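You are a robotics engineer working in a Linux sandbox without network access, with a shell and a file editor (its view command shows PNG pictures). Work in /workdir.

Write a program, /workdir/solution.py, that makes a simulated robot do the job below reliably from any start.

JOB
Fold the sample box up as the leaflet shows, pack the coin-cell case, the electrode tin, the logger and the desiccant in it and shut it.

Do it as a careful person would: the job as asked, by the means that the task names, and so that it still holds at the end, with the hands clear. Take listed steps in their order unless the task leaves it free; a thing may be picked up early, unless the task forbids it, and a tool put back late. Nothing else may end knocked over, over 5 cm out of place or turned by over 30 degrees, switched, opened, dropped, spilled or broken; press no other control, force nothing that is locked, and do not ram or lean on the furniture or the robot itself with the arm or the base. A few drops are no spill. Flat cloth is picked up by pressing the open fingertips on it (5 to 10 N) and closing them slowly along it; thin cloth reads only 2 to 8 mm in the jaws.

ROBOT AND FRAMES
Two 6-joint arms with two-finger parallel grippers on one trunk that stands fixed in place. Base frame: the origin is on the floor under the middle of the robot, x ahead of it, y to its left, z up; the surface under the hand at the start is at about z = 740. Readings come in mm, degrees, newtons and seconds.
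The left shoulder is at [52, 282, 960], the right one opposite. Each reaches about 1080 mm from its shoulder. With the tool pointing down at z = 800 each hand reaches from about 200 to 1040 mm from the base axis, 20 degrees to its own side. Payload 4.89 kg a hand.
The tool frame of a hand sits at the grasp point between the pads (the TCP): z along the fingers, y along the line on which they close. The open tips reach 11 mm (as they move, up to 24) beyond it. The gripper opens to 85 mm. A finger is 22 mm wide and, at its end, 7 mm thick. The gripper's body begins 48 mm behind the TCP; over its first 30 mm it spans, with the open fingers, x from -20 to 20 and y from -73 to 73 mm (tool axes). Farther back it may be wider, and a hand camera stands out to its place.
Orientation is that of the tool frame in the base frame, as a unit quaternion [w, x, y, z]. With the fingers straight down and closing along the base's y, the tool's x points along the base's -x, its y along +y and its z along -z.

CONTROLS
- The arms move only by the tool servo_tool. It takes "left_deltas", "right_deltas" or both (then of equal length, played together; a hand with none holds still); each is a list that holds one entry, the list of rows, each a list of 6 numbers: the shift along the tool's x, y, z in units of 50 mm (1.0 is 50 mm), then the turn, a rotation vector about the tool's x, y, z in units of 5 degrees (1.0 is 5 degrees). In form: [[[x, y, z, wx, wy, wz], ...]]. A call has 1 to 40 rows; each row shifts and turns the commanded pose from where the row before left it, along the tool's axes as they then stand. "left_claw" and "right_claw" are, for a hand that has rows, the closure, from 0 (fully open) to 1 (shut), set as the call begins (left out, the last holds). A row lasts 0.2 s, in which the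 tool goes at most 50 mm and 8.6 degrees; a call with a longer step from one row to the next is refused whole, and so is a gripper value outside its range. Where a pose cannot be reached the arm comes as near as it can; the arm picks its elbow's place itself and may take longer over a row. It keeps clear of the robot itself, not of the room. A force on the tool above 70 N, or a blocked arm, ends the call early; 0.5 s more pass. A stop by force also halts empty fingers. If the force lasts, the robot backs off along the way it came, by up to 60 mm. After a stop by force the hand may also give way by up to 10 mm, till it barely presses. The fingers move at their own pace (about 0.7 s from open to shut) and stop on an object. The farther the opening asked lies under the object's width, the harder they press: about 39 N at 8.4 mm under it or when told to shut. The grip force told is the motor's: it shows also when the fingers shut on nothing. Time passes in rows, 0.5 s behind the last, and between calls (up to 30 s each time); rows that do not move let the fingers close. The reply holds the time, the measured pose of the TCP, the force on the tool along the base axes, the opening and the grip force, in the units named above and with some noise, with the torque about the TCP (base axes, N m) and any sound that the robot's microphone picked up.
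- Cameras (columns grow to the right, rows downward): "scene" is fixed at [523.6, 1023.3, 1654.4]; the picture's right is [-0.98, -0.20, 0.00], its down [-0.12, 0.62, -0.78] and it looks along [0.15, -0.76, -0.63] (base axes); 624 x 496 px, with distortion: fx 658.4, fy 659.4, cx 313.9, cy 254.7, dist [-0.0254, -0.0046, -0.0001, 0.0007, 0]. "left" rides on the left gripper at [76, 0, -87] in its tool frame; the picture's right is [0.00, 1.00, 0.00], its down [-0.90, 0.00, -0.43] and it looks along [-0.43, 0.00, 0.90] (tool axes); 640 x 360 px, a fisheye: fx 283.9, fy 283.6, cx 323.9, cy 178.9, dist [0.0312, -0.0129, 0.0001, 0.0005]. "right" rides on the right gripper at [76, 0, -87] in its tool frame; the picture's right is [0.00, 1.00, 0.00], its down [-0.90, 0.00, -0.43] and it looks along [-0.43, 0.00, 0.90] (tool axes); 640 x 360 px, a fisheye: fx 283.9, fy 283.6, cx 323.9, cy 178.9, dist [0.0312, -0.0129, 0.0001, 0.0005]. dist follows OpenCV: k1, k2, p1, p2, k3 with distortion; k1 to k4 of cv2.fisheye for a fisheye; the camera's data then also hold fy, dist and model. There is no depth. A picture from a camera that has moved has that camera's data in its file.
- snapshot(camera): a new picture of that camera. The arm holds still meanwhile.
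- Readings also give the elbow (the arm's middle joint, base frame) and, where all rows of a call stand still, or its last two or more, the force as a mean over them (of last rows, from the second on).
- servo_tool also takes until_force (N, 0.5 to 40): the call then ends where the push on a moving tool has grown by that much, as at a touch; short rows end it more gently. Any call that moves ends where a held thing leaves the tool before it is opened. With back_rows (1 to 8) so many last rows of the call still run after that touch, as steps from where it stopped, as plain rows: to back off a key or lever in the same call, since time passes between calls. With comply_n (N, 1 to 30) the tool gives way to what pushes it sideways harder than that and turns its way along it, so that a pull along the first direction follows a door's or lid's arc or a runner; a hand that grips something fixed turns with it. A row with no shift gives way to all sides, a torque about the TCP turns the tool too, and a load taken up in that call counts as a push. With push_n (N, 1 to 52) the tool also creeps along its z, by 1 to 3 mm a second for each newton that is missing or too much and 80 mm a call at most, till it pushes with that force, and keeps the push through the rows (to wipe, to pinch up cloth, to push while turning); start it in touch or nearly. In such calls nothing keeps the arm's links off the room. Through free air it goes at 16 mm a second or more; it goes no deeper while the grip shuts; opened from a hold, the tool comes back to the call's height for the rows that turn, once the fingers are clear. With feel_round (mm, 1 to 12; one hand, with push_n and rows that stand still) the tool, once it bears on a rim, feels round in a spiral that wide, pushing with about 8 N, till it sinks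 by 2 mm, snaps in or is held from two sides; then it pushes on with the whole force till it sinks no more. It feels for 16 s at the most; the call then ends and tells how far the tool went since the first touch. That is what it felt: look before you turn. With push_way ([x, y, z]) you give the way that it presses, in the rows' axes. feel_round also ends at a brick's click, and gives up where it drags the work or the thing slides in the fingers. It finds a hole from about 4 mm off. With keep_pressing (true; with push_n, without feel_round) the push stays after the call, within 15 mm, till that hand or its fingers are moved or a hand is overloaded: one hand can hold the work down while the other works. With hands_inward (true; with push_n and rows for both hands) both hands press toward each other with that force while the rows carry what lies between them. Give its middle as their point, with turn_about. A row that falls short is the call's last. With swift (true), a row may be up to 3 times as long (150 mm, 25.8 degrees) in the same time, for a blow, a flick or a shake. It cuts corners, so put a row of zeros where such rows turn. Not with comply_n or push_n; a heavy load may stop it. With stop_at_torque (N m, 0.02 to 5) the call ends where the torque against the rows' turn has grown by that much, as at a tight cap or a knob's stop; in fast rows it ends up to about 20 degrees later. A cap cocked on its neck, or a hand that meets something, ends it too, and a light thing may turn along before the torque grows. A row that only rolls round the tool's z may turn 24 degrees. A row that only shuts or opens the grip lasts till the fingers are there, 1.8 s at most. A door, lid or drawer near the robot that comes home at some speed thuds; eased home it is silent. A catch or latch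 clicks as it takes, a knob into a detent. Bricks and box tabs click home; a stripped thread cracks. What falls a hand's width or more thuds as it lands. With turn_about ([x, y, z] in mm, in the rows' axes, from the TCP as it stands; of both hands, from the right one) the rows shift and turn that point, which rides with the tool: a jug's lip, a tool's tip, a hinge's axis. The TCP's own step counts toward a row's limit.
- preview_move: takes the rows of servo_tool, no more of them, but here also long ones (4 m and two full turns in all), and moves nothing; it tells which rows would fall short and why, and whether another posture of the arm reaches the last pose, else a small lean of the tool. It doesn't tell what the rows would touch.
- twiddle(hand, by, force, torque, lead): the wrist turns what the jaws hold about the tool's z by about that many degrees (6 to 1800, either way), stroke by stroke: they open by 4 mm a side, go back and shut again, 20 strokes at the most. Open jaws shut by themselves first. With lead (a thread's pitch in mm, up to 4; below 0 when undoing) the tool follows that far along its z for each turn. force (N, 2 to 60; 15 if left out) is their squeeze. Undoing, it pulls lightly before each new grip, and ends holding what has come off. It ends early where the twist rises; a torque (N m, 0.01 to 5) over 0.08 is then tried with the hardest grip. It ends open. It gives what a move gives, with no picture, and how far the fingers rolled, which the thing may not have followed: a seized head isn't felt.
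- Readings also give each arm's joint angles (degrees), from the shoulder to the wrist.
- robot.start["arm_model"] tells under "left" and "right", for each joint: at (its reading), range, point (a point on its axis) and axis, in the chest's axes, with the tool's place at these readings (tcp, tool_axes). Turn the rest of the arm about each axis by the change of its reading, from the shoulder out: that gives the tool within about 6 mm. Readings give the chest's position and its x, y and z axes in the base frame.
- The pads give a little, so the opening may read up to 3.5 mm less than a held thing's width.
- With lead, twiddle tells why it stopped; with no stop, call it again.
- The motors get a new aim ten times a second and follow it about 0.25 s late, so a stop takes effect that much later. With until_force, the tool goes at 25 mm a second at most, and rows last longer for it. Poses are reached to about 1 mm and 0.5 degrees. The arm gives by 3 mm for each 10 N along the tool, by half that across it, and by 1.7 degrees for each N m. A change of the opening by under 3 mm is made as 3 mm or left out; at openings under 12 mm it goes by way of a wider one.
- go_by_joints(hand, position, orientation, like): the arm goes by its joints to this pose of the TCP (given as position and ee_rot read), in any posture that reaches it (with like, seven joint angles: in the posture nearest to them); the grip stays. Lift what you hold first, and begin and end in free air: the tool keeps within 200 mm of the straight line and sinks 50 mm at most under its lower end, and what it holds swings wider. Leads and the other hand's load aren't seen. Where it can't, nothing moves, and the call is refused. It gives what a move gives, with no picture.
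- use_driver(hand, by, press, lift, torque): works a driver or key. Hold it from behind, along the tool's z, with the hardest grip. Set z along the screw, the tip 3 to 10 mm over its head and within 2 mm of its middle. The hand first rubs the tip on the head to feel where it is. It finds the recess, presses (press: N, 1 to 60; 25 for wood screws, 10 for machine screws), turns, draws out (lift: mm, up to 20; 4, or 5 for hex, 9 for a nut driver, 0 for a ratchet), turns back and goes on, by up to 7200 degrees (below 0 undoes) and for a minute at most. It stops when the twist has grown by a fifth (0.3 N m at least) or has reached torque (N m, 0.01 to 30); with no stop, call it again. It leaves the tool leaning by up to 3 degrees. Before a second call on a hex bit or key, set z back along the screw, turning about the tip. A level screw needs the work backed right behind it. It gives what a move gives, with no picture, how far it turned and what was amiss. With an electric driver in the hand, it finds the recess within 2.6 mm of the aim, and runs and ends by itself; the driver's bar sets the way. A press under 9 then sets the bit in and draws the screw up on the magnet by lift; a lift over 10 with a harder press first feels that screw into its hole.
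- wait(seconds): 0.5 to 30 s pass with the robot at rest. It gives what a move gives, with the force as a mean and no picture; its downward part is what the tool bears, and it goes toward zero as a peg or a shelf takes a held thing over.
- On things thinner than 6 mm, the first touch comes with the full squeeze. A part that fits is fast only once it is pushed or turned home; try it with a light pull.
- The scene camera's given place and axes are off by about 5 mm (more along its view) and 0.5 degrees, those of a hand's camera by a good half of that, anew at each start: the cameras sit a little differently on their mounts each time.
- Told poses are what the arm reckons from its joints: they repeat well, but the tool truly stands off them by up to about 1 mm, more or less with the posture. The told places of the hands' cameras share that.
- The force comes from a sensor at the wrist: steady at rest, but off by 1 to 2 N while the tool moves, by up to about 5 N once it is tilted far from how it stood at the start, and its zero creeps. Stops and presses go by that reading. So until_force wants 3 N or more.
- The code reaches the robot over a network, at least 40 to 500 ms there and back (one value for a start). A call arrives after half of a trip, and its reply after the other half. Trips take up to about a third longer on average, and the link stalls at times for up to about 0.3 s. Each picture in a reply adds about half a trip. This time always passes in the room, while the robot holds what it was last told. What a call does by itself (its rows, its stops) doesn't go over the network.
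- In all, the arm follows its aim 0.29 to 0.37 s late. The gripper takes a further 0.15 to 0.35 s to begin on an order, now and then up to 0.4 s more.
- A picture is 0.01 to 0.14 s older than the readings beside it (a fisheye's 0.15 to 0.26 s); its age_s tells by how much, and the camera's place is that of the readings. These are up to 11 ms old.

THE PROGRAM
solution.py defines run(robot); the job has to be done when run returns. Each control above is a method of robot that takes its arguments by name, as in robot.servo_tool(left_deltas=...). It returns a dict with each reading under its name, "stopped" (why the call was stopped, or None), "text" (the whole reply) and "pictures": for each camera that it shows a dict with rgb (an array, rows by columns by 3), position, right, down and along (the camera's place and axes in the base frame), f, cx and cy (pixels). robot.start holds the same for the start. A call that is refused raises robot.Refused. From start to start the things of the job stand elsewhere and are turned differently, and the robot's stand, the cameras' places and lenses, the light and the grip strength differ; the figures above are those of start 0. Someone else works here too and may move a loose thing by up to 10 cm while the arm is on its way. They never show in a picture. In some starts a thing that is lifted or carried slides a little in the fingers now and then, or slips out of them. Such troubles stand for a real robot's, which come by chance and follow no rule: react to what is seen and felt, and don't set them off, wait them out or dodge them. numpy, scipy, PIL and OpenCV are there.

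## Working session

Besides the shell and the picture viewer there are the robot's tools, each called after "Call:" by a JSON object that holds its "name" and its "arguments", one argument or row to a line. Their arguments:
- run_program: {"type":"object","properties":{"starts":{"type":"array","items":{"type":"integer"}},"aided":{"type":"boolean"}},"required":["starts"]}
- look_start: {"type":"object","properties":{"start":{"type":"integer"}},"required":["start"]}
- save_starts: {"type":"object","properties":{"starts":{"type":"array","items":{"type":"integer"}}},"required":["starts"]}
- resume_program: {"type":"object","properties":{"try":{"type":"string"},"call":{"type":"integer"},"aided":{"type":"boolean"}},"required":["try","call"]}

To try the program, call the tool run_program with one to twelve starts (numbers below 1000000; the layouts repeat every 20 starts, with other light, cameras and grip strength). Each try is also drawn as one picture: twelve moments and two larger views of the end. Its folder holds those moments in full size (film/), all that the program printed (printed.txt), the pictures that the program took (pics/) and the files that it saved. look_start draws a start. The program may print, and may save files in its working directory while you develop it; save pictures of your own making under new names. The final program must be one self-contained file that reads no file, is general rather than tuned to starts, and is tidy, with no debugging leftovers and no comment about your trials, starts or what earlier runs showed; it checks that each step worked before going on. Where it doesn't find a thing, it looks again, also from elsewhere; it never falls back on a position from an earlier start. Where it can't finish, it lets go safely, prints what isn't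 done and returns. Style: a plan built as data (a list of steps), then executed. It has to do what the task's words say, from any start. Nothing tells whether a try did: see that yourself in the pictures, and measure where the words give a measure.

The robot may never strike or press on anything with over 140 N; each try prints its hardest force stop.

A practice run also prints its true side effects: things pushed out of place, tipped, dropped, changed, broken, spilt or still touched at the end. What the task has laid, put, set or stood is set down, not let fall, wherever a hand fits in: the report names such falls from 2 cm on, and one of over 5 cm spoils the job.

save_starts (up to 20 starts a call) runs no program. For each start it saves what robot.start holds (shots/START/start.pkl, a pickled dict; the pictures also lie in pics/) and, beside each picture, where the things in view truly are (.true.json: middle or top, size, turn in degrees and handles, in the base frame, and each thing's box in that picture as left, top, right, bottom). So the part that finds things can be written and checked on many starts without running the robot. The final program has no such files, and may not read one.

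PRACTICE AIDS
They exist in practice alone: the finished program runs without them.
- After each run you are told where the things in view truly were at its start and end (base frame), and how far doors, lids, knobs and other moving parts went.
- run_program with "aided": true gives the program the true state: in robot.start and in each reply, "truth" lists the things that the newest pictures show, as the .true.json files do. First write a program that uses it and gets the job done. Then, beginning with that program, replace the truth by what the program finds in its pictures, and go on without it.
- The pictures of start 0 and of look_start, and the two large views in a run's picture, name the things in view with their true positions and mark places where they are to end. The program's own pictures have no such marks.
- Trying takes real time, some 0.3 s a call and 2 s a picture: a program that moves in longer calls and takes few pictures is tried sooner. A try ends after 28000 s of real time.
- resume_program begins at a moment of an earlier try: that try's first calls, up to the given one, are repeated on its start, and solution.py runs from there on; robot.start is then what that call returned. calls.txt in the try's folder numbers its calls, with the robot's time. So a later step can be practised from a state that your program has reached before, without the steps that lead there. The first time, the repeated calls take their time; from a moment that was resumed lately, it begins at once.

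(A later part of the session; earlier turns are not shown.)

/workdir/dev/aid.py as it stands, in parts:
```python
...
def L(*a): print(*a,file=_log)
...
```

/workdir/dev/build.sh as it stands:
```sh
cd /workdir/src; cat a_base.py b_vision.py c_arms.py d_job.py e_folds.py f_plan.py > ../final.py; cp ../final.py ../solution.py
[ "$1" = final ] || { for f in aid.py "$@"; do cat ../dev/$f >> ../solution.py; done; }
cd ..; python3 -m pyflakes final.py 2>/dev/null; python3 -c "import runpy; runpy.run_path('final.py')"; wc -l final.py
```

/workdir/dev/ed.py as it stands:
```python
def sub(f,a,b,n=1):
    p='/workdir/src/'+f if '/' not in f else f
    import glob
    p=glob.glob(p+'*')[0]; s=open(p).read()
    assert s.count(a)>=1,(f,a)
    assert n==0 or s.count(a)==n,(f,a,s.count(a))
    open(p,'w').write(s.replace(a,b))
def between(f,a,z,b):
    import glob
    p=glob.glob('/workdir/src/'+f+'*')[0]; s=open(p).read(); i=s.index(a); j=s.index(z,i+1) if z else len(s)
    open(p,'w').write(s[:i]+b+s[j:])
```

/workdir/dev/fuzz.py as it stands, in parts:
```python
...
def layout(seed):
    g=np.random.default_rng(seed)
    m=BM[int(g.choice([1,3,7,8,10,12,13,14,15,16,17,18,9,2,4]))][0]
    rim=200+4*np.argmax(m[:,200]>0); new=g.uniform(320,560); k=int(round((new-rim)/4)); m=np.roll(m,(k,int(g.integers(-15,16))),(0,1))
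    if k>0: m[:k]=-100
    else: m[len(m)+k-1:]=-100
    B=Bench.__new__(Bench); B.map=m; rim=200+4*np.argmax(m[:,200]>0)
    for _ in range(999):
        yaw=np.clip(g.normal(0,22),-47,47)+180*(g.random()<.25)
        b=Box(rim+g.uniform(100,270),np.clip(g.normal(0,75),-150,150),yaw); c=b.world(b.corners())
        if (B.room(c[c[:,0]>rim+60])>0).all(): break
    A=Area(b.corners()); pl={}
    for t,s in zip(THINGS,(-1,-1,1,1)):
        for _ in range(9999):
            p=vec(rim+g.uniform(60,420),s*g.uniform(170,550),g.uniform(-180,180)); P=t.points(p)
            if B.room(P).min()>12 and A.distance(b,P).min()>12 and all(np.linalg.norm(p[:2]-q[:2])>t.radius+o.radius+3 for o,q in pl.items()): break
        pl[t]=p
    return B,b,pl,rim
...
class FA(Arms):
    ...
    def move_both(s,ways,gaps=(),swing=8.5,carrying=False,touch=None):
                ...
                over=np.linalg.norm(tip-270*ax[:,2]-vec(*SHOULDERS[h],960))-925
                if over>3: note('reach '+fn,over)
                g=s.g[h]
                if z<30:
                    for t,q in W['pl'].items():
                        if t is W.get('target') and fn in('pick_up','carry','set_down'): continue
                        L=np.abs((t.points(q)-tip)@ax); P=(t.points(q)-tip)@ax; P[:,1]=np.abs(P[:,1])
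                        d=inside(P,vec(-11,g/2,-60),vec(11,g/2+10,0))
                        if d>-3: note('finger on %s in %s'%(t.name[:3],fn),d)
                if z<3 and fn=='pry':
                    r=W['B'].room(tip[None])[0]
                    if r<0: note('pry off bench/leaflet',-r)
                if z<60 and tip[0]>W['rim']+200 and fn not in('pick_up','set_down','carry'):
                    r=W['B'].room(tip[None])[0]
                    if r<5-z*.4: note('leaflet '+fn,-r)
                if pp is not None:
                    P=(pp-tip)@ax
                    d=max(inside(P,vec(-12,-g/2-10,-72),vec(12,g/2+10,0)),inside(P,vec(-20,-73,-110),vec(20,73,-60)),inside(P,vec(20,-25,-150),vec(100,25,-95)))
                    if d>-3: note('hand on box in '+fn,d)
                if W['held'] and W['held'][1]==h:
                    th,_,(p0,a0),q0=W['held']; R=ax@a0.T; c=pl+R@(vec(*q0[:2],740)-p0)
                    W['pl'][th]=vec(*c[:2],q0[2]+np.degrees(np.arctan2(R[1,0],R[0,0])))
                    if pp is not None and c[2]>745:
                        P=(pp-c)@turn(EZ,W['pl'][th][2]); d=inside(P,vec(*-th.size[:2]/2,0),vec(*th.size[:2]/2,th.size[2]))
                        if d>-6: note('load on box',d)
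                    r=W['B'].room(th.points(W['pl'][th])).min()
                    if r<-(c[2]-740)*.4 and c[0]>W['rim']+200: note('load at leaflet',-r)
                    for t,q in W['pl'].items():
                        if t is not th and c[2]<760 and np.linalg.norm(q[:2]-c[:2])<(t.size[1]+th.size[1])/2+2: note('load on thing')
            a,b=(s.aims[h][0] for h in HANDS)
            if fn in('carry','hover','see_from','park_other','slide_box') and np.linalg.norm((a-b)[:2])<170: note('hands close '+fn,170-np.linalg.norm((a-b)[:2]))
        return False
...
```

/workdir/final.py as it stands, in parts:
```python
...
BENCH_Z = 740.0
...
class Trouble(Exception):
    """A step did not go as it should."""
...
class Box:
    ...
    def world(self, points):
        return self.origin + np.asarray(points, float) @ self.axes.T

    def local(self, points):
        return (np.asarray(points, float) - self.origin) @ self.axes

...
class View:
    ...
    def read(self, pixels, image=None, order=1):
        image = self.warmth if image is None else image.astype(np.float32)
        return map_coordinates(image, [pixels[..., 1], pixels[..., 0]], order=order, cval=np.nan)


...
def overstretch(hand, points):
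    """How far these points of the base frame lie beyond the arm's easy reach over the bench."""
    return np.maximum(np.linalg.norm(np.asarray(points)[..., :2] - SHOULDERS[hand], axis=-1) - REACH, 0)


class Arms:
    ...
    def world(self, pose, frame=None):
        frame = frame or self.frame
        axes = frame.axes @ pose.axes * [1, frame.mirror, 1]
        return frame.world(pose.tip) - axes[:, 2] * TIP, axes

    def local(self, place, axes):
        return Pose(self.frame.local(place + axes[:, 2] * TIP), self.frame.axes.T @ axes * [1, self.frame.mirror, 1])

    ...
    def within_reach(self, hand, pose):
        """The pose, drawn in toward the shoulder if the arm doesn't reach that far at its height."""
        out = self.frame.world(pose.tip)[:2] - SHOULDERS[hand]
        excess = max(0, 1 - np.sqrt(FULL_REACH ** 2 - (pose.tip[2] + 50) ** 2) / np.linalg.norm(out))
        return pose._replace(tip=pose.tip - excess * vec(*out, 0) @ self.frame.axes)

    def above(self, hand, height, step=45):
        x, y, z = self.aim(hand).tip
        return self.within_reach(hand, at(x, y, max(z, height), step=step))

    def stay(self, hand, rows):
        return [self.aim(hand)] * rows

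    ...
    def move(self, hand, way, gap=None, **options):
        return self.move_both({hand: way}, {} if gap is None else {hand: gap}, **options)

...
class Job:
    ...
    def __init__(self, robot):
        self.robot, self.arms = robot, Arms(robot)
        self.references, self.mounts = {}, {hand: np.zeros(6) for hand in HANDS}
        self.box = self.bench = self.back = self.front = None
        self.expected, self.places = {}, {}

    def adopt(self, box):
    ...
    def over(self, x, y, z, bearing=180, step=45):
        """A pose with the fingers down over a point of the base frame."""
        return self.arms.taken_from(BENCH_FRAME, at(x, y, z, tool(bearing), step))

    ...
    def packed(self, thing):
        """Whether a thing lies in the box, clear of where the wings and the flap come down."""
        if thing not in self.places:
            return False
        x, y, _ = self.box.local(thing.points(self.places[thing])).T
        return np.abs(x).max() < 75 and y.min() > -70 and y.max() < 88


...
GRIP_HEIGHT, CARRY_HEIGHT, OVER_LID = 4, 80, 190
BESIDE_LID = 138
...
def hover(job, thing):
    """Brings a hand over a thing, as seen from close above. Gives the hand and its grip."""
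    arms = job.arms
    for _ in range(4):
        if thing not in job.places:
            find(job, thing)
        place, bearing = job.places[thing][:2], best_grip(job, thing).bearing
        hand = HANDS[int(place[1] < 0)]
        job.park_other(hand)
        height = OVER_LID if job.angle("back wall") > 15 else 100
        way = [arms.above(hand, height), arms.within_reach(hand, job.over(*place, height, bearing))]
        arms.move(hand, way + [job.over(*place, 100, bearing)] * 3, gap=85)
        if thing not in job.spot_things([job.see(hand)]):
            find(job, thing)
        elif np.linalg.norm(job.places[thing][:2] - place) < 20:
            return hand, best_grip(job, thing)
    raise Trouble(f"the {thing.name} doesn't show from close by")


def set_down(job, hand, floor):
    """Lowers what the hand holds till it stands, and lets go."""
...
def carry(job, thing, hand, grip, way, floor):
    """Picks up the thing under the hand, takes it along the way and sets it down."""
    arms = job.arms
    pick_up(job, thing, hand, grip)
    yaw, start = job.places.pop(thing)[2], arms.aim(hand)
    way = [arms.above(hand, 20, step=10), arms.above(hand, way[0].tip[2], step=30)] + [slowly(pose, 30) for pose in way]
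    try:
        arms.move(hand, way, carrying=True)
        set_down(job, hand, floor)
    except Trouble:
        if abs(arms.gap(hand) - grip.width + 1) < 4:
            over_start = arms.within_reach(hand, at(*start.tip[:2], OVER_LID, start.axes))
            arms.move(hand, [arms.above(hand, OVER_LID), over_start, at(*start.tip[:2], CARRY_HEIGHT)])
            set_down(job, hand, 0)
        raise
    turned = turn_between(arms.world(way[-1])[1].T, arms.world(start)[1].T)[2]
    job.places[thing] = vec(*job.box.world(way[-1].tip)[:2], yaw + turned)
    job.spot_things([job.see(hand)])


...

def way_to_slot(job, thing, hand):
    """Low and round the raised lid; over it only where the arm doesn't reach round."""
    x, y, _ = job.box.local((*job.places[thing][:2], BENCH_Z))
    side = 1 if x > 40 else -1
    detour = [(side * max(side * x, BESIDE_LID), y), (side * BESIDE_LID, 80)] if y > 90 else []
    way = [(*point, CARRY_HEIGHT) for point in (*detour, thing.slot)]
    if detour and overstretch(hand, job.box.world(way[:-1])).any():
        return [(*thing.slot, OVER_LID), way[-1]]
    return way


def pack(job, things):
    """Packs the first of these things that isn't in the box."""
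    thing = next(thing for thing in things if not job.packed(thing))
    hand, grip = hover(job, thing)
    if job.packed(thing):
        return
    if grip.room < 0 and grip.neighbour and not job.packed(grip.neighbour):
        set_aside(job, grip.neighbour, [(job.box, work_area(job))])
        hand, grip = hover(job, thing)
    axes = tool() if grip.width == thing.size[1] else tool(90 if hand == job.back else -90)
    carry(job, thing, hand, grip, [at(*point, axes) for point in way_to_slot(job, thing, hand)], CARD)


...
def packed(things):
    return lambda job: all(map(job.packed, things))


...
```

```bash
cd /workdir; python3 - <<'E'
exec(open('/workdir/dev/ed.py').read())
sub('d_','''        self.expected, self.places = {}, {}
''','''        self.expected, self.places, self.fallen = {}, {}, set()
''')
sub('d_','''        """Whether a thing lies in the box, clear of where the wings and the flap come down."""
        if thing not in self.places:
''','''        """Whether a thing was put in the box and lies clear of where the wings and the flap come down."""
        if thing not in self.places or thing in self.fallen:
''')
sub('d_','''            set_down(job, hand, 0)
        raise
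''','''            set_down(job, hand, 0)
        else:
            job.fallen.add(thing)
        raise
''')
sub('d_','''    """Packs the first of these things that isn't in the box."""
    thing = next(thing for thing in things if not job.packed(thing))
    hand, grip = hover(job, thing)
    if job.packed(thing):
        return
''','''    """Packs the first of these things that isn't in the box. One that has fallen in gets one try at being set right."""
    thing = next(thing for thing in things if not job.packed(thing))
    hand, grip = hover(job, thing)
    if job.packed(thing):
        return
    job.fallen.discard(thing)
''')
E
cd dev; sed -i "s/if fn in('carry','hover','see_from','park_other','slide_box')/if fn in('carry','hover','park_other','slide_box')/; s/if d>-3: note('finger on/if d>-1: note('finger on/" fuzz.py; time python3 fuzz.py 0 600
```

```text
box sweeps log @up other side 1 [(0, 239)]
hand on box in carry @pack coin-cell case 1 [(2, 570)]
hand on box in carry @pack desiccant 7 [(8, 243), (5, 219), (2, 527), (2, 399)]
hand on box in pick_up @pack coin-cell case 1 [(2, 570)]
hand on box in pick_up @pack desiccant 7 [(8, 243), (5, 219), (3, 110), (2, 527)]
hand on box in pick_up @up other side 6 [(-1, 549), (-1, 498), (-1, 385), (-1, 46)]
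load at leaflet @pack coin-cell case 1 [(33, 37)]
load at leaflet @pack desiccant 2 [(36, 452), (35, 497)]
load at leaflet @pack electrode tin 1 [(32, 391)]
load at leaflet @pack logger 1 [(44, 75)]
load on box @pack electrode tin 316 [(-4, 599), (-4, 595), (-4, 593), (-4, 592)]
pry off bench/leaflet @up one side 2 [(28, 126), (10, 155)]
reach hover @pack coin-cell case 1 [(6, 595)]
reach hover @pack desiccant 1 [(12, 141)]
reach hover @pack electrode tin 2 [(6, 588), (5, 63)]
reach pick_up @pack desiccant 1 [(7, 141)]
slides [ 42 544  14] aside [447 139  14]
real	6m9.548s
user	12m7.051s
sys	0m0.736s
```

```bash
cd /workdir; python3 - <<'E'
exec(open('/workdir/dev/ed.py').read())
between('d_','def way_to_slot','def pack(job','''def way_to_slot(job, thing, hand):
    """Low, away from the back of the bench and round the raised lid; over it only where the arm doesn't reach round."""
    x, y, _ = job.box.local((*job.places[thing][:2], BENCH_Z))
    beside = BESIDE_LID if x > 40 else -BESIDE_LID
    detour = [(beside, y), (beside, 80)] if y > 90 else [(min(x, BESIDE_LID), y)]
    way = [(*point, CARRY_HEIGHT) for point in (*detour, thing.slot)]
    if y > 90 and overstretch(hand, job.box.world(way[:-1])).any():
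        return [(*thing.slot, OVER_LID), way[-1]]
    return way


''')
sub('d_','''        way = [arms.above(hand, height), arms.within_reach(hand, job.over(*place, height, bearing))]
        arms.move(hand, way + [job.over(*place, 100, bearing)] * 3, gap=85)
''','''        way = [arms.within_reach(hand, job.over(*place, z, bearing)) for z in (height, 100, 100, 100)]
        arms.move(hand, [arms.above(hand, height)] + way, gap=85)
''')
E
cd dev; sed -i "s/rim+g.uniform(60,420),s\*g.uniform(170,550),g.uniform(-180,180)); P=t.points(p)/rim+g.uniform(60,460),s*g.uniform(170,550),g.uniform(-180,180)); P=t.points(p)\n            if np.hypot(*p[:2])>985: continue/; s/if d>-6: note('load on box'/if d>-3: note('load on box'/" fuzz.py; time python3 fuzz.py 1000 1600
cat > sab.py <<'E'

import random
_carry=carry; _sd=set_down; _bg=best_grip; _dropped=set(); _cur=[None]; _rng=[None]; _long=[None]
def carry(job,thing,hand,grip,way,floor):
    if _rng[0] is None: _rng[0]=random.Random(int(job.robot.start['pictures']['left']['rgb'].sum()))
    _cur[0]=None
    if floor and thing not in _dropped:
        _dropped.add(thing); _cur[0]=thing
        a,b=way[-2].tip,way[-1].tip; u=(a-b)/np.linalg.norm(a-b)
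        d=0
        while np.abs(b+u*d)[:2].max()<84: d+=1
        k=_rng[0].uniform(0,d+30); L('SAB drop',thing.name,(b+u*k)[:2],'wall at',d,'k',round(k))
        way=way[:-1]+[way[-1]._replace(tip=b+u*k)]
    _carry(job,thing,hand,grip,way,floor)
def set_down(job,hand,floor):
    if _cur[0]:
        _cur[0]=None; job.arms.move(hand,job.arms.stay(hand,5),85); raise Trouble('test drop')
    _sd(job,hand,floor)
E
cd ..; bash dev/build.sh sab.py
```

```text
hand on box in carry @pack desiccant 6 [(8, 1274), (7, 1045), (2, 1507), (1, 1130)]
hand on box in carry @pack logger 4 [(0, 1451), (-1, 1389), (-2, 1496), (-2, 1323)]
hand on box in pick_up @pack desiccant 6 [(9, 1274), (7, 1045), (2, 1507), (1, 1130)]
hand on box in pick_up @pack logger 4 [(0, 1451), (-1, 1389), (-2, 1496), (-2, 1323)]
hand on box in pick_up @up other side 1 [(-1, 1368)]
pry off bench/leaflet @up one side 7 [(28, 1445), (22, 1400), (20, 1075), (18, 1528)]
reach carry @pack coin-cell case 1 [(5, 1080)]
reach fold_back_wall @up back wall 1 [(3, 1280)]
reach pick_up @pack coin-cell case 1 [(17, 1080)]
slides [ 44 537  19] aside [457 122  21]
1342 final.py
real	6m16.948s
user	12m19.771s
sys	0m0.690s
```

Call:
{"name": "run_program", "arguments": {
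  "starts": [80,81,82,84,86,90,94,97],
  "aided": true
}}

```text
start 80: the program ran to its end; ended at 813 s after 482 calls; force stops 0; side effects: sb logger was dropped, not set down; electrode tin was let fall 5 cm into its place; logger was let fall 6 cm into its place; picture: runs/041_start80/film.png
truly, at the start (base frame, mm): sample box middle [658.0, 31.0, 741.0], turned 172.0 degrees; coin-cell case middle [860.0, -405.0, 748.0], turned -54.0 degrees; sample box inside top [657.0, 29.0, 743.0], turned 172.0 degrees; electrode tin middle [744.0, -360.0, 749.0], turned 150.0 degrees; logger middle [619.0, 370.0, 748.0], turned 14.0 degrees; desiccant middle [927.0, 316.0, 748.0], turned -140.0 degrees; sample box left lid wing middle [725.0, -208.0, 741.0], turned to 0.0 degrees (shut 90.0, open 0.0); sample box lid flap middle [612.0, -295.0, 741.0], turned to 0.0 degrees (shut 90.0, open 0.0); sample box lid middle [627.0, -191.0, 741.0], turned to 0.0 degrees (shut 90.0, open 0.0); sample box right lid wing middle [528.0, -181.0, 741.0], turned to 0.0 degrees (shut 90.0, open 0.0); sample box left back ear middle [750.0, -97.0, 741.0], turned to 0.0 degrees (shut 90.0, open 0.0); sample box back wall middle [642.0, -83.0, 741.0], turned to -0.0 degrees (shut 90.0, open 0.0); sample box inner wall middle [681.0, 201.0, 741.0], turned to -0.0 degrees (shut 90.0, open 0.0); sample box wall top middle [678.0, 173.0, 741.0], turned to -0.0 degrees (shut 90.0, open 0.0); sample box right back ear middle [534.0, -67.0, 741.0], turned to 0.0 degrees (shut 90.0, open 0.0); sample box front wall middle [674.0, 145.0, 741.0], turned to -0.0 degrees (shut 90.0, open 0.0)
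truly, at the end (base frame, mm): sample box middle [696.0, 31.0, 741.0], turned 178.0 degrees; coin-cell case middle [664.0, 26.0, 751.0], turned -11.0 degrees; sample box inside top [696.0, 29.0, 743.0], turned 178.0 degrees; electrode tin middle [740.0, 33.0, 752.0], turned 141.0 degrees; logger middle [664.0, 72.0, 751.0], turned -6.0 degrees; desiccant middle [744.0, 78.0, 751.0], turned 172.0 degrees; sample box lid flap middle [694.0, -29.0, 955.0], turned to 39.4 degrees (shut 90.0, open 0.0); sample box right lid wing middle [597.0, -54.0, 863.0], turned to 32.5 degrees (shut 90.0, open 0.0); sample box lid middle [693.0, -68.0, 862.0], turned to 54.3 degrees (shut 90.0, open 0.0); sample box inner wall middle [699.0, 137.0, 792.0], turned to 61.1 degrees (shut 90.0, open 0.0); sample box left lid wing middle [769.0, -51.0, 860.0], turned to 103.2 degrees (shut 90.0, open 0.0); sample box right front ear middle [634.0, 118.0, 775.0], turned to 90.7 degrees (shut 90.0, open 0.0); sample box wall top middle [700.0, 159.0, 778.0], turned to 51.8 degrees (shut 90.0, open 0.0); sample box front wall middle [699.0, 140.0, 758.0], turned to 39.8 degrees (shut 90.0, open 0.0); sample box right side middle [604.0, 34.0, 766.0], turned to 71.6 degrees (shut 90.0, open 0.0); sample box right back ear middle [629.0, -51.0, 775.0], turned to 93.5 degrees (shut 90.0, open 0.0)
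truly, parts that move: sample box left lid wing turns from 90 (shut) to 0 (open) degrees: 0 at the start, 0 to 172 on the way, 103.2 at the end; sample box lid flap turns from 90 (shut) to 0 (open) degrees: 0 at the start, 0 to 105.9 on the way, 39.4 at the end; sample box lid turns from 90 (shut) to 0 (open) degrees: 0 at the start, -0.7 to 89.2 on the way, 54.3 at the end; sample box right lid wing turns from 90 (shut) to 0 (open) degrees: 0 at the start, 0 to 160.4 on the way, 32.5 at the end; sample box left back ear turns from 90 (shut) to 0 (open) degrees: 0 at the start, -60.9 to 155.4 on the way, 120.6 at the end; sample box back wall turns from 90 (shut) to 0 (open) degrees: -0 at the start, -0.1 to 90.5 on the way, 50.9 at the end; sample box inner wall turns from 90 (shut) to 0 (open) degrees: -0 at the start, -0 to 107.9 on the way, 61.1 at the end; sample box wall top turns from 90 (shut) to 0 (open) degrees: -0 at the start, -0 to 98.1 on the way, 51.8 at the end
pack the coin-cell case: stopped in row 6 (right hand): the held thing left the tool; the commanded pose is now the measured one
pack the electrode tin: test drop
pack the logger: test drop
pack the logger: the fingers met something beside the logger
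pack the desiccant: test drop
pack the desiccant: the desiccant doesn't show from close by
pack the desiccant: the fingers met something beside the desiccant
shut the lid: the box is not in sight
shut the lid: the box is not in sight
Not done: shut the lid

start 81: the program ran to its end; ended at 573 s after 362 calls; force stops 0; side effects: sb case was dropped, not set down; coin-cell case was let fall 6 cm into its place; picture: runs/041_start81/film.png
truly, at the start (base frame, mm): sample box middle [483.0, -145.0, 741.0], turned -10.0 degrees; coin-cell case middle [618.0, -405.0, 748.0], turned 136.0 degrees; sample box inside top [483.0, -144.0, 743.0], turned -10.0 degrees; electrode tin middle [465.0, -477.0, 749.0], turned -110.0 degrees; logger middle [663.0, 262.0, 748.0], turned 87.0 degrees; desiccant middle [617.0, 384.0, 748.0], turned 125.0 degrees; sample box right lid wing middle [620.0, 62.0, 741.0], turned to 0.0 degrees (shut 90.0, open 0.0); sample box lid flap middle [540.0, 179.0, 741.0], turned to 0.0 degrees (shut 90.0, open 0.0); sample box right front ear middle [571.0, -278.0, 741.0], turned to -0.0 degrees (shut 90.0, open 0.0); sample box lid middle [522.0, 76.0, 741.0], turned to 0.0 degrees (shut 90.0, open 0.0); sample box inner wall middle [454.0, -315.0, 741.0], turned to -0.0 degrees (shut 90.0, open 0.0); sample box wall top middle [458.0, -287.0, 741.0], turned to -0.0 degrees (shut 90.0, open 0.0); sample box front wall middle [463.0, -259.0, 741.0], turned to -0.0 degrees (shut 90.0, open 0.0); sample box right back ear middle [611.0, -52.0, 741.0], turned to 0.0 degrees (shut 90.0, open 0.0); sample box left lid wing middle [424.0, 96.0, 741.0], turned to 0.0 degrees (shut 90.0, open 0.0); sample box back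 wall middle [503.0, -32.0, 741.0], turned to -0.0 degrees (shut 90.0, open 0.0)
truly, at the end (base frame, mm): sample box middle [492.0, -120.0, 741.0], turned -5.0 degrees; coin-cell case middle [531.0, -238.0, 765.0], turned 168.0 degrees; sample box inside top [492.0, -118.0, 743.0], turned -5.0 degrees; electrode tin middle [465.0, -477.0, 749.0], turned -110.0 degrees; logger middle [663.0, 262.0, 748.0], turned 87.0 degrees; desiccant middle [617.0, 384.0, 748.0], turned 125.0 degrees; sample box lid flap middle [516.0, 160.0, 875.0], turned to 48.6 degrees (shut 90.0, open 0.0); sample box left lid wing middle [431.0, 84.0, 830.0], turned to 94.8 degrees (shut 90.0, open 0.0); sample box lid middle [509.0, 84.0, 811.0], turned to -0.5 degrees (shut 90.0, open 0.0); sample box right lid wing middle [586.0, 70.0, 830.0], turned to 96.1 degrees (shut 90.0, open 0.0); sample box wall top middle [484.0, -206.0, 792.0], turned to 92.0 degrees (shut 90.0, open 0.0); sample box front wall middle [484.0, -209.0, 767.0], turned to 89.4 degrees (shut 90.0, open 0.0); sample box inner wall middle [484.0, -202.0, 767.0], turned to 87.2 degrees (shut 90.0, open 0.0); sample box left side middle [408.0, -113.0, 767.0], turned to 89.9 degrees (shut 90.0, open 0.0); sample box right side middle [575.0, -127.0, 767.0], turned to 89.9 degrees (shut 90.0, open 0.0); sample box back wall middle [501.0, -9.0, 755.0], turned to 31.4 degrees (shut 90.0, open 0.0)
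truly, parts that move: sample box right lid wing turns from 90 (shut) to 0 (open) degrees: 0 at the start, 0 to 165.4 on the way, 96.1 at the end; sample box lid flap turns from 90 (shut) to 0 (open) degrees: 0 at the start, 0 to 106.5 on the way, 48.6 at the end; sample box right front ear turns from 90 (shut) to 0 (open) degrees: -0 at the start, -68.3 to 154.1 on the way, 89.6 at the end; sample box lid turns from 90 (shut) to 0 (open) degrees: 0 at the start, -0.5 to 5.2 on the way, -0.5 at the end; sample box inner wall turns from 90 (shut) to 0 (open) degrees: -0 at the start, -0 to 107.5 on the way, 87.2 at the end; sample box wall top turns from 90 (shut) to 0 (open) degrees: -0 at the start, -0 to 98.2 on the way, 92 at the end; sample box front wall turns from 90 (shut) to 0 (open) degrees: -0 at the start, -0 to 90.5 on the way, 89.4 at the end; sample box right back ear turns from 90 (shut) to 0 (open) degrees: 0 at the start, -68.3 to 156 on the way, 89.1 at the end
pack the coin-cell case: test drop
pack the coin-cell case: the coin-cell case is not in sight
pack the coin-cell case: the coin-cell case is not in sight
pack the coin-cell case: the coin-cell case is not in sight
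Not done: pack the coin-cell case; pack the electrode tin; pack the logger; pack the desiccant; shut the lid

start 82: the program ran to its end; ended at 592 s after 363 calls; force stops 0; side effects: sb case was dropped, not set down; coin-cell case was let fall 6 cm into its place; picture: runs/041_start82/film.png
truly, at the start (base frame, mm): sample box middle [685.0, 109.0, 741.0], turned -25.0 degrees; coin-cell case middle [772.0, -305.0, 748.0], turned 34.0 degrees; sample box inside top [685.0, 110.0, 743.0], turned -25.0 degrees; electrode tin middle [544.0, -214.0, 749.0], turned 123.0 degrees; logger middle [576.0, 376.0, 748.0], turned 26.0 degrees; desiccant middle [536.0, 483.0, 748.0], turned -28.0 degrees; sample box inner wall middle [611.0, -47.0, 741.0], turned to -0.0 degrees (shut 90.0, open 0.0); sample box wall top middle [623.0, -21.0, 741.0], turned to -0.0 degrees (shut 90.0, open 0.0); sample box front wall middle [636.0, 5.0, 741.0], turned to -0.0 degrees (shut 90.0, open 0.0); sample box right front ear middle [735.0, -42.0, 741.0], turned to -0.0 degrees (shut 90.0, open 0.0); sample box left lid wing middle [692.0, 357.0, 741.0], turned to 0.0 degrees (shut 90.0, open 0.0); sample box left front ear middle [537.0, 52.0, 741.0], turned to -0.0 degrees (shut 90.0, open 0.0); sample box lid middle [780.0, 312.0, 741.0], turned to 0.0 degrees (shut 90.0, open 0.0); sample box left back ear middle [634.0, 259.0, 741.0], turned to 0.0 degrees (shut 90.0, open 0.0); sample box lid flap middle [825.0, 406.0, 741.0], turned to 0.0 degrees (shut 90.0, open 0.0); sample box back wall middle [734.0, 213.0, 741.0], turned to -0.0 degrees (shut 90.0, open 0.0)
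truly, at the end (base frame, mm): sample box middle [679.0, -20.0, 741.0], turned -8.0 degrees; coin-cell case middle [695.0, -81.0, 768.0], turned -8.0 degrees; sample box inside top [679.0, -19.0, 743.0], turned -8.0 degrees; electrode tin middle [544.0, -214.0, 749.0], turned 123.0 degrees; logger middle [576.0, 376.0, 748.0], turned 26.0 degrees; desiccant middle [536.0, 483.0, 748.0], turned -28.0 degrees; sample box lid flap middle [719.0, 262.0, 869.0], turned to 48.4 degrees (shut 90.0, open 0.0); sample box left lid wing middle [629.0, 189.0, 827.0], turned to 91.7 degrees (shut 90.0, open 0.0); sample box lid middle [708.0, 185.0, 808.0], turned to -0.8 degrees (shut 90.0, open 0.0); sample box wall top middle [667.0, -106.0, 793.0], turned to 85.7 degrees (shut 90.0, open 0.0); sample box right lid wing middle [784.0, 167.0, 826.0], turned to 95.1 degrees (shut 90.0, open 0.0); sample box front wall middle [667.0, -109.0, 767.0], turned to 89.4 degrees (shut 90.0, open 0.0); sample box inner wall middle [668.0, -102.0, 768.0], turned to 93.5 degrees (shut 90.0, open 0.0); sample box right side middle [763.0, -32.0, 767.0], turned to 89.5 degrees (shut 90.0, open 0.0); sample box left side middle [596.0, -8.0, 767.0], turned to 89.0 degrees (shut 90.0, open 0.0); sample box left back ear middle [636.0, 73.0, 767.0], turned to 88.8 degrees (shut 90.0, open 0.0)
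truly, parts that move: sample box inner wall turns from 90 (shut) to 0 (open) degrees: -0 at the start, -0 to 108.7 on the way, 93.5 at the end; sample box wall top turns from 90 (shut) to 0 (open) degrees: -0 at the start, -0 to 97.7 on the way, 85.7 at the end; sample box front wall turns from 90 (shut) to 0 (open) degrees: -0 at the start, -0 to 90.6 on the way, 89.4 at the end; sample box right front ear turns from 90 (shut) to 0 (open) degrees: -0 at the start, -50.9 to 150.7 on the way, 89.6 at the end; sample box left lid wing turns from 90 (shut) to 0 (open) degrees: 0 at the start, 0 to 158.6 on the way, 91.7 at the end; sample box left front ear turns from 90 (shut) to 0 (open) degrees: -0 at the start, -31.6 to 153.6 on the way, 89.6 at the end; sample box lid turns from 90 (shut) to 0 (open) degrees: 0 at the start, -0.8 to 5.7 on the way, -0.8 at the end; sample box left back ear turns from 90 (shut) to 0 (open) degrees: 0 at the start, -31.5 to 157.9 on the way, 88.8 at the end
pack the coin-cell case: test drop
pack the coin-cell case: the coin-cell case is not in sight
pack the coin-cell case: the coin-cell case is not in sight
pack the coin-cell case: the coin-cell case is not in sight
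Not done: pack the coin-cell case; pack the electrode tin; pack the logger; pack the desiccant; shut the lid

start 84: the program ran to its end; ended at 603 s after 391 calls; force stops 0; side effects: electrode tin was let fall 4 cm into its place; picture: runs/041_start84/film.png
truly, at the start (base frame, mm): sample box middle [641.0, -41.0, 741.0], turned 9.0 degrees; coin-cell case middle [770.0, -436.0, 748.0], turned 49.0 degrees; sample box inside top [640.0, -39.0, 743.0], turned 9.0 degrees; electrode tin middle [626.0, -336.0, 749.0], turned -100.0 degrees; logger middle [909.0, 290.0, 748.0], turned -4.0 degrees; desiccant middle [749.0, 380.0, 748.0], turned 81.0 degrees; sample box left lid wing middle [508.0, 169.0, 741.0], turned to 0.0 degrees (shut 90.0, open 0.0); sample box lid flap middle [591.0, 285.0, 741.0], turned to 0.0 degrees (shut 90.0, open 0.0); sample box lid middle [607.0, 181.0, 741.0], turned to 0.0 degrees (shut 90.0, open 0.0); sample box left front ear middle [550.0, -171.0, 741.0], turned to -0.0 degrees (shut 90.0, open 0.0); sample box left back ear middle [515.0, 56.0, 741.0], turned to 0.0 degrees (shut 90.0, open 0.0); sample box inner wall middle [667.0, -211.0, 741.0], turned to -0.0 degrees (shut 90.0, open 0.0); sample box right lid wing middle [704.0, 199.0, 741.0], turned to 0.0 degrees (shut 90.0, open 0.0); sample box back wall middle [623.0, 73.0, 741.0], turned to -0.0 degrees (shut 90.0, open 0.0); sample box wall top middle [662.0, -183.0, 741.0], turned to -0.0 degrees (shut 90.0, open 0.0); sample box front wall middle [658.0, -154.0, 741.0], turned to -0.0 degrees (shut 90.0, open 0.0)
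truly, at the end (base frame, mm): sample box middle [690.0, -44.0, 741.0], turned -3.0 degrees; coin-cell case middle [660.0, -12.0, 751.0], turned -3.0 degrees; sample box inside top [690.0, -42.0, 743.0], turned -3.0 degrees; electrode tin middle [696.0, -115.0, 769.0], turned -166.0 degrees; logger middle [909.0, 290.0, 748.0], turned -4.0 degrees; desiccant middle [749.0, 380.0, 748.0], turned 81.0 degrees; sample box lid flap middle [705.0, 237.0, 875.0], turned to 47.3 degrees (shut 90.0, open 0.0); sample box left lid wing middle [622.0, 158.0, 830.0], turned to 92.6 degrees (shut 90.0, open 0.0); sample box lid middle [701.0, 161.0, 811.0], turned to -0.4 degrees (shut 90.0, open 0.0); sample box right lid wing middle [778.0, 150.0, 830.0], turned to 96.0 degrees (shut 90.0, open 0.0); sample box wall top middle [686.0, -130.0, 793.0], turned to 88.9 degrees (shut 90.0, open 0.0); sample box front wall middle [686.0, -133.0, 767.0], turned to 89.4 degrees (shut 90.0, open 0.0); sample box inner wall middle [686.0, -126.0, 767.0], turned to 90.3 degrees (shut 90.0, open 0.0); sample box left side middle [606.0, -39.0, 767.0], turned to 89.8 degrees (shut 90.0, open 0.0); sample box right side middle [774.0, -48.0, 767.0], turned to 89.9 degrees (shut 90.0, open 0.0); sample box back wall middle [696.0, 67.0, 755.0], turned to 31.4 degrees (shut 90.0, open 0.0)
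truly, parts that move: sample box left lid wing turns from 90 (shut) to 0 (open) degrees: 0 at the start, 0 to 160 on the way, 92.6 at the end; sample box lid flap turns from 90 (shut) to 0 (open) degrees: 0 at the start, 0 to 107.5 on the way, 47.3 at the end; sample box lid turns from 90 (shut) to 0 (open) degrees: 0 at the start, -0.4 to 4.8 on the way, -0.4 at the end; sample box left front ear turns from 90 (shut) to 0 (open) degrees: -0 at the start, -61.4 to 153.3 on the way, 89.6 at the end; sample box left back ear turns from 90 (shut) to 0 (open) degrees: 0 at the start, -61.3 to 154 on the way, 86.5 at the end; sample box inner wall turns from 90 (shut) to 0 (open) degrees: -0 at the start, -0 to 109.5 on the way, 90.3 at the end; sample box right lid wing turns from 90 (shut) to 0 (open) degrees: 0 at the start, 0 to 165.4 on the way, 96 at the end; sample box back wall turns from 90 (shut) to 0 (open) degrees: -0 at the start, -0.1 to 84.4 on the way, 31.4 at the end
pack the coin-cell case: test drop
pack the electrode tin: test drop
pack the electrode tin: the electrode tin is not in sight
pack the electrode tin: the electrode tin is not in sight
pack the electrode tin: the electrode tin is not in sight
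Not done: pack the electrode tin; pack the logger; pack the desiccant; shut the lid

start 86: the program ran to its end; ended at 554 s after 291 calls; force stops 0; side effects: sb case was dropped, not set down; coin-cell case was let fall 7 cm into its place; picture: runs/041_start86/film.png
truly, at the start (base frame, mm): sample box middle [786.0, -39.0, 741.0], turned 179.0 degrees; coin-cell case middle [819.0, -487.0, 748.0], turned 124.0 degrees; sample box inside top [786.0, -41.0, 743.0], turned 179.0 degrees; electrode tin middle [672.0, -436.0, 749.0], turned 119.0 degrees; logger middle [763.0, 380.0, 748.0], turned -83.0 degrees; desiccant middle [800.0, 241.0, 748.0], turned -123.0 degrees; sample box right lid wing middle [682.0, -265.0, 741.0], turned to 0.0 degrees (shut 90.0, open 0.0); sample box right front ear middle [678.0, 78.0, 741.0], turned to -0.0 degrees (shut 90.0, open 0.0); sample box inner wall middle [789.0, 133.0, 741.0], turned to 0.0 degrees (shut 90.0, open 0.0); sample box right back ear middle [674.0, -151.0, 741.0], turned to 0.0 degrees (shut 90.0, open 0.0); sample box wall top middle [788.0, 104.0, 741.0], turned to -0.0 degrees (shut 90.0, open 0.0); sample box front wall middle [788.0, 76.0, 741.0], turned to -0.0 degrees (shut 90.0, open 0.0); sample box lid middle [782.0, -263.0, 741.0], turned to 0.0 degrees (shut 90.0, open 0.0); sample box lid flap middle [780.0, -368.0, 741.0], turned to 0.0 degrees (shut 90.0, open 0.0); sample box back wall middle [784.0, -154.0, 741.0], turned to -0.0 degrees (shut 90.0, open 0.0); sample box right side middle [676.0, -37.0, 741.0], turned to 0.0 degrees (shut 90.0, open 0.0)
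truly, at the end (base frame, mm): sample box middle [721.0, 8.0, 741.0], turned -175.0 degrees; coin-cell case middle [762.0, -37.0, 751.0], turned -175.0 degrees; sample box inside top [721.0, 7.0, 743.0], turned -175.0 degrees; electrode tin middle [633.0, -477.0, 749.0], turned 119.0 degrees; logger middle [763.0, 380.0, 748.0], turned -83.0 degrees; desiccant middle [800.0, 241.0, 748.0], turned -123.0 degrees; sample box lid flap middle [746.0, -273.0, 873.0], turned to 46.9 degrees (shut 90.0, open 0.0); sample box right lid wing middle [660.0, -196.0, 829.0], turned to 91.2 degrees (shut 90.0, open 0.0); sample box lid middle [739.0, -196.0, 810.0], turned to -0.6 degrees (shut 90.0, open 0.0); sample box left lid wing middle [816.0, -182.0, 829.0], turned to 95.3 degrees (shut 90.0, open 0.0); sample box wall top middle [714.0, 94.0, 793.0], turned to 87.9 degrees (shut 90.0, open 0.0); sample box front wall middle [713.0, 97.0, 767.0], turned to 89.4 degrees (shut 90.0, open 0.0); sample box inner wall middle [714.0, 90.0, 768.0], turned to 91.3 degrees (shut 90.0, open 0.0); sample box right front ear middle [659.0, 89.0, 767.0], turned to 89.6 degrees (shut 90.0, open 0.0); sample box right side middle [637.0, 1.0, 767.0], turned to 89.1 degrees (shut 90.0, open 0.0); sample box left side middle [804.0, 16.0, 767.0], turned to 91.5 degrees (shut 90.0, open 0.0)
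truly, parts that move: sample box right lid wing turns from 90 (shut) to 0 (open) degrees: 0 at the start, 0 to 157.9 on the way, 91.2 at the end; sample box right front ear turns from 90 (shut) to 0 (open) degrees: -0 at the start, -45.6 to 151.8 on the way, 89.6 at the end; sample box inner wall turns from 90 (shut) to 0 (open) degrees: 0 at the start, 0 to 109.4 on the way, 91.3 at the end; sample box right back ear turns from 90 (shut) to 0 (open) degrees: 0 at the start, -45.5 to 156.1 on the way, 88 at the end; sample box wall top turns from 90 (shut) to 0 (open) degrees: -0 at the start, -0 to 98.3 on the way, 87.9 at the end; sample box front wall turns from 90 (shut) to 0 (open) degrees: -0 at the start, -0 to 90.5 on the way, 89.4 at the end; sample box lid turns from 90 (shut) to 0 (open) degrees: 0 at the start, -0.6 to 6 on the way, -0.6 at the end; sample box lid flap turns from 90 (shut) to 0 (open) degrees: 0 at the start, 0 to 105.9 on the way, 46.9 at the end
pack the coin-cell case: test drop
pack the coin-cell case: the fingers met something beside the coin-cell case
Not done: pack the coin-cell case; pack the electrode tin; pack the logger; pack the desiccant; shut the lid

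start 90: the program ran to its end; ended at 724 s after 440 calls; force stops 0; side effects: coin-cell case was let fall 5 cm into its place; logger was let fall 3 cm into its place; picture: runs/041_start90/film.png
truly, at the start (base frame, mm): sample box middle [585.0, 16.0, 741.0], turned 45.0 degrees; coin-cell case middle [730.0, -367.0, 748.0], turned -123.0 degrees; sample box inside top [584.0, 17.0, 743.0], turned 45.0 degrees; electrode tin middle [463.0, -385.0, 749.0], turned 99.0 degrees; logger middle [859.0, 340.0, 748.0], turned -36.0 degrees; desiccant middle [615.0, 362.0, 748.0], turned -148.0 degrees; sample box right back ear middle [582.0, 174.0, 741.0], turned to 0.0 degrees (shut 90.0, open 0.0); sample box right lid wing middle [495.0, 247.0, 741.0], turned to 0.0 degrees (shut 90.0, open 0.0); sample box lid middle [427.0, 175.0, 741.0], turned to -0.0 degrees (shut 90.0, open 0.0); sample box back wall middle [504.0, 97.0, 741.0], turned to -0.0 degrees (shut 90.0, open 0.0); sample box right side middle [663.0, 93.0, 741.0], turned to -0.0 degrees (shut 90.0, open 0.0); sample box lid flap middle [353.0, 249.0, 741.0], turned to -0.0 degrees (shut 90.0, open 0.0); sample box left front ear middle [588.0, -143.0, 741.0], turned to -0.0 degrees (shut 90.0, open 0.0); sample box left lid wing middle [354.0, 107.0, 741.0], turned to 0.0 degrees (shut 90.0, open 0.0); sample box left back ear middle [427.0, 19.0, 741.0], turned to 0.0 degrees (shut 90.0, open 0.0); sample box right front ear middle [744.0, 11.0, 741.0], turned to -0.0 degrees (shut 90.0, open 0.0)
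truly, at the end (base frame, mm): sample box middle [584.0, -64.0, 741.0], turned -4.0 degrees; coin-cell case middle [556.0, -31.0, 751.0], turned 177.0 degrees; sample box inside top [585.0, -62.0, 743.0], turned -4.0 degrees; electrode tin middle [628.0, -36.0, 752.0], turned 126.0 degrees; logger middle [647.0, -27.0, 787.0], turned -4.0 degrees; desiccant middle [615.0, 362.0, 748.0], turned -148.0 degrees; sample box lid flap middle [604.0, 217.0, 873.0], turned to 50.8 degrees (shut 90.0, open 0.0); sample box left lid wing middle [520.0, 140.0, 829.0], turned to 92.8 degrees (shut 90.0, open 0.0); sample box lid middle [599.0, 142.0, 810.0], turned to -0.5 degrees (shut 90.0, open 0.0); sample box wall top middle [578.0, -150.0, 793.0], turned to 89.7 degrees (shut 90.0, open 0.0); sample box right lid wing middle [675.0, 129.0, 828.0], turned to 96.5 degrees (shut 90.0, open 0.0); sample box front wall middle [578.0, -153.0, 767.0], turned to 89.4 degrees (shut 90.0, open 0.0); sample box inner wall middle [579.0, -146.0, 767.0], turned to 89.5 degrees (shut 90.0, open 0.0); sample box left side middle [501.0, -58.0, 767.0], turned to 89.9 degrees (shut 90.0, open 0.0); sample box right side middle [668.0, -70.0, 767.0], turned to 90.2 degrees (shut 90.0, open 0.0); sample box back wall middle [592.0, 47.0, 755.0], turned to 30.6 degrees (shut 90.0, open 0.0)
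truly, parts that move: sample box right back ear turns from 90 (shut) to 0 (open) degrees: 0 at the start, -71.4 to 156.4 on the way, 88 at the end; sample box right lid wing turns from 90 (shut) to 0 (open) degrees: 0 at the start, 0 to 166.2 on the way, 96.5 at the end; sample box lid turns from 90 (shut) to 0 (open) degrees: -0 at the start, -0.5 to 0.7 on the way, -0.5 at the end; sample box back wall turns from 90 (shut) to 0 (open) degrees: -0 at the start, -0.1 to 83.2 on the way, 30.6 at the end; sample box right side turns from 90 (shut) to 0 (open) degrees: -0 at the start, -0 to 158.8 on the way, 90.2 at the end; sample box lid flap turns from 90 (shut) to 0 (open) degrees: -0 at the start, -0 to 107.4 on the way, 50.8 at the end; sample box left front ear turns from 90 (shut) to 0 (open) degrees: -0 at the start, -58.8 to 153.6 on the way, 89.6 at the end; sample box left lid wing turns from 90 (shut) to 0 (open) degrees: 0 at the start, 0 to 160.6 on the way, 92.8 at the end
pack the coin-cell case: test drop
pack the electrode tin: test drop
pack the logger: test drop
pack the logger: the logger doesn't show from close by
pack the logger: the logger doesn't show from close by
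pack the logger: the logger doesn't show from close by
Not done: pack the logger; pack the desiccant; shut the lid

start 94: the program ran to its end; ended at 803 s after 400 calls; force stops 0; side effects: sb logger was dropped, not set down; sb dryer was dropped, not set down; sb case was dropped, not set down; coin-cell case was let fall 6 cm into its place; logger was let fall 7 cm into its place; desiccant was let fall 7 cm into its place; picture: runs/041_start94/film.png
truly, at the start (base frame, mm): sample box middle [645.0, 81.0, 741.0], turned 8.0 degrees; coin-cell case middle [613.0, -293.0, 748.0], turned 7.0 degrees; sample box inside top [645.0, 83.0, 743.0], turned 8.0 degrees; electrode tin middle [810.0, -171.0, 749.0], turned 140.0 degrees; logger middle [632.0, 491.0, 748.0], turned -97.0 degrees; desiccant middle [771.0, 404.0, 748.0], turned 176.0 degrees; sample box lid flap middle [599.0, 407.0, 741.0], turned to 0.0 degrees (shut 90.0, open 0.0); sample box right lid wing middle [711.0, 321.0, 741.0], turned to 0.0 degrees (shut 90.0, open 0.0); sample box lid middle [613.0, 303.0, 741.0], turned to 0.0 degrees (shut 90.0, open 0.0); sample box left front ear middle [553.0, -48.0, 741.0], turned to -0.0 degrees (shut 90.0, open 0.0); sample box inner wall middle [669.0, -89.0, 741.0], turned to -0.0 degrees (shut 90.0, open 0.0); sample box wall top middle [665.0, -61.0, 741.0], turned to -0.0 degrees (shut 90.0, open 0.0); sample box left lid wing middle [515.0, 293.0, 741.0], turned to 0.0 degrees (shut 90.0, open 0.0); sample box front wall middle [661.0, -32.0, 741.0], turned to -0.0 degrees (shut 90.0, open 0.0); sample box back wall middle [629.0, 195.0, 741.0], turned to -0.0 degrees (shut 90.0, open 0.0); sample box right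 back ear middle [737.0, 210.0, 741.0], turned to 0.0 degrees (shut 90.0, open 0.0)
truly, at the end (base frame, mm): sample box middle [633.0, -23.0, 741.0], turned -1.0 degrees; coin-cell case middle [602.0, 8.0, 751.0], turned -1.0 degrees; sample box inside top [633.0, -22.0, 743.0], turned -1.0 degrees; electrode tin middle [676.0, 6.0, 752.0], turned 167.0 degrees; logger middle [600.0, -48.0, 751.0], turned 178.0 degrees; desiccant middle [684.0, -74.0, 751.0], turned 98.0 degrees; sample box lid flap middle [640.0, 258.0, 874.0], turned to 48.9 degrees (shut 90.0, open 0.0); sample box left lid wing middle [558.0, 176.0, 830.0], turned to 90.5 degrees (shut 90.0, open 0.0); sample box lid middle [638.0, 182.0, 811.0], turned to -0.5 degrees (shut 90.0, open 0.0); sample box right lid wing middle [715.0, 173.0, 830.0], turned to 95.7 degrees (shut 90.0, open 0.0); sample box wall top middle [631.0, -109.0, 793.0], turned to 88.5 degrees (shut 90.0, open 0.0); sample box front wall middle [631.0, -113.0, 767.0], turned to 89.4 degrees (shut 90.0, open 0.0); sample box inner wall middle [631.0, -106.0, 768.0], turned to 90.7 degrees (shut 90.0, open 0.0); sample box left side middle [549.0, -21.0, 767.0], turned to 89.7 degrees (shut 90.0, open 0.0); sample box right side middle [717.0, -25.0, 767.0], turned to 90.6 degrees (shut 90.0, open 0.0); sample box back wall middle [636.0, 88.0, 755.0], turned to 31.2 degrees (shut 90.0, open 0.0)
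truly, parts that move: sample box lid flap turns from 90 (shut) to 0 (open) degrees: 0 at the start, 0 to 106.6 on the way, 48.9 at the end; sample box right lid wing turns from 90 (shut) to 0 (open) degrees: 0 at the start, 0 to 164.6 on the way, 95.7 at the end; sample box lid turns from 90 (shut) to 0 (open) degrees: 0 at the start, -0.5 to 0.6 on the way, -0.5 at the end; sample box left front ear turns from 90 (shut) to 0 (open) degrees: -0 at the start, -56.7 to 155.5 on the way, 89.6 at the end; sample box inner wall turns from 90 (shut) to 0 (open) degrees: -0 at the start, -0 to 108.5 on the way, 90.7 at the end; sample box wall top turns from 90 (shut) to 0 (open) degrees: -0 at the start, -0 to 98.1 on the way, 88.5 at the end; sample box left lid wing turns from 90 (shut) to 0 (open) degrees: 0 at the start, 0 to 156.3 on the way, 90.5 at the end; sample box front wall turns from 90 (shut) to 0 (open) degrees: -0 at the start, -0 to 90.5 on the way, 89.4 at the end
pack the coin-cell case: test drop
pack the electrode tin: test drop
pack the electrode tin: stopped in row 10 (right hand): the held thing left the tool; the commanded pose is now the measured one
pack the logger: test drop
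pack the logger: the fingers met something beside the logger
pack the desiccant: test drop
pack the desiccant: the fingers met something beside the desiccant
pack the desiccant: the fingers met something beside the desiccant
pack the desiccant: the desiccant doesn't show from close by
Not done: pack the desiccant; shut the lid

start 97: the program ran to its end; ended at 716 s after 406 calls; force stops 0; side effects: sb case was dropped, not set down; coin-cell case was let fall 6 cm into its place; picture: runs/041_start97/film.png
truly, at the start (base frame, mm): sample box middle [553.0, 49.0, 741.0], turned 30.0 degrees; coin-cell case middle [494.0, -249.0, 748.0], turned 140.0 degrees; sample box inside top [552.0, 51.0, 743.0], turned 30.0 degrees; electrode tin middle [624.0, -412.0, 749.0], turned -26.0 degrees; logger middle [433.0, 512.0, 748.0], turned -150.0 degrees; desiccant middle [579.0, 372.0, 748.0], turned -59.0 degrees; sample box right lid wing middle [524.0, 296.0, 741.0], turned to 0.0 degrees (shut 90.0, open 0.0); sample box lid flap middle [387.0, 334.0, 741.0], turned to 0.0 degrees (shut 90.0, open 0.0); sample box lid middle [440.0, 243.0, 741.0], turned to -0.0 degrees (shut 90.0, open 0.0); sample box right back ear middle [590.0, 203.0, 741.0], turned to 0.0 degrees (shut 90.0, open 0.0); sample box inner wall middle [640.0, -99.0, 741.0], turned to -0.0 degrees (shut 90.0, open 0.0); sample box back wall middle [495.0, 149.0, 741.0], turned to -0.0 degrees (shut 90.0, open 0.0); sample box wall top middle [625.0, -75.0, 741.0], turned to -0.0 degrees (shut 90.0, open 0.0); sample box left front ear middle [516.0, -105.0, 741.0], turned to -0.0 degrees (shut 90.0, open 0.0); sample box front wall middle [611.0, -50.0, 741.0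], turned to -0.0 degrees (shut 90.0, open 0.0); sample box left lid wing middle [353.0, 196.0, 741.0], turned to 0.0 degrees (shut 90.0, open 0.0)
truly, at the end (base frame, mm): sample box middle [547.0, -44.0, 741.0], turned 0.0 degrees; coin-cell case middle [502.0, -152.0, 765.0], turned 174.0 degrees; sample box inside top [547.0, -42.0, 743.0], turned 0.0 degrees; electrode tin middle [624.0, -412.0, 749.0], turned -26.0 degrees; logger middle [433.0, 512.0, 748.0], turned -150.0 degrees; desiccant middle [597.0, 388.0, 748.0], turned -58.0 degrees; sample box lid flap middle [546.0, 237.0, 875.0], turned to 48.1 degrees (shut 90.0, open 0.0); sample box left lid wing middle [469.0, 153.0, 830.0], turned to 95.2 degrees (shut 90.0, open 0.0); sample box lid middle [546.0, 161.0, 811.0], turned to -0.5 degrees (shut 90.0, open 0.0); sample box right lid wing middle [623.0, 154.0, 830.0], turned to 96.6 degrees (shut 90.0, open 0.0); sample box wall top middle [547.0, -130.0, 793.0], turned to 89.7 degrees (shut 90.0, open 0.0); sample box front wall middle [547.0, -133.0, 767.0], turned to 89.4 degrees (shut 90.0, open 0.0); sample box inner wall middle [547.0, -126.0, 767.0], turned to 89.5 degrees (shut 90.0, open 0.0); sample box left front ear middle [492.0, -130.0, 767.0], turned to 89.6 degrees (shut 90.0, open 0.0); sample box left side middle [463.0, -44.0, 767.0], turned to 89.9 degrees (shut 90.0, open 0.0); sample box back wall middle [546.0, 67.0, 755.0], turned to 31.4 degrees (shut 90.0, open 0.0)
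truly, parts that move: sample box right lid wing turns from 90 (shut) to 0 (open) degrees: 0 at the start, 0 to 165.9 on the way, 96.6 at the end; sample box lid flap turns from 90 (shut) to 0 (open) degrees: 0 at the start, 0 to 107 on the way, 48.1 at the end; sample box lid turns from 90 (shut) to 0 (open) degrees: -0 at the start, -0.5 to 5.2 on the way, -0.5 at the end; sample box right back ear turns from 90 (shut) to 0 (open) degrees: 0 at the start, -68.6 to 156.4 on the way, 88.2 at the end; sample box inner wall turns from 90 (shut) to 0 (open) degrees: -0 at the start, -0 to 109.3 on the way, 89.5 at the end; sample box back wall turns from 90 (shut) to 0 (open) degrees: -0 at the start, -0.1 to 84 on the way, 31.4 at the end; sample box wall top turns from 90 (shut) to 0 (open) degrees: -0 at the start, -0 to 98.1 on the way, 89.7 at the end; sample box left front ear turns from 90 (shut) to 0 (open) degrees: -0 at the start, -68.1 to 153.7 on the way, 89.6 at the end
pack the coin-cell case: test drop
pack the coin-cell case: the coin-cell case is not in sight
pack the coin-cell case: the coin-cell case is not in sight
pack the coin-cell case: the coin-cell case is not in sight
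Not done: pack the coin-cell case; pack the electrode tin; pack the logger; pack the desiccant; shut the lid
```

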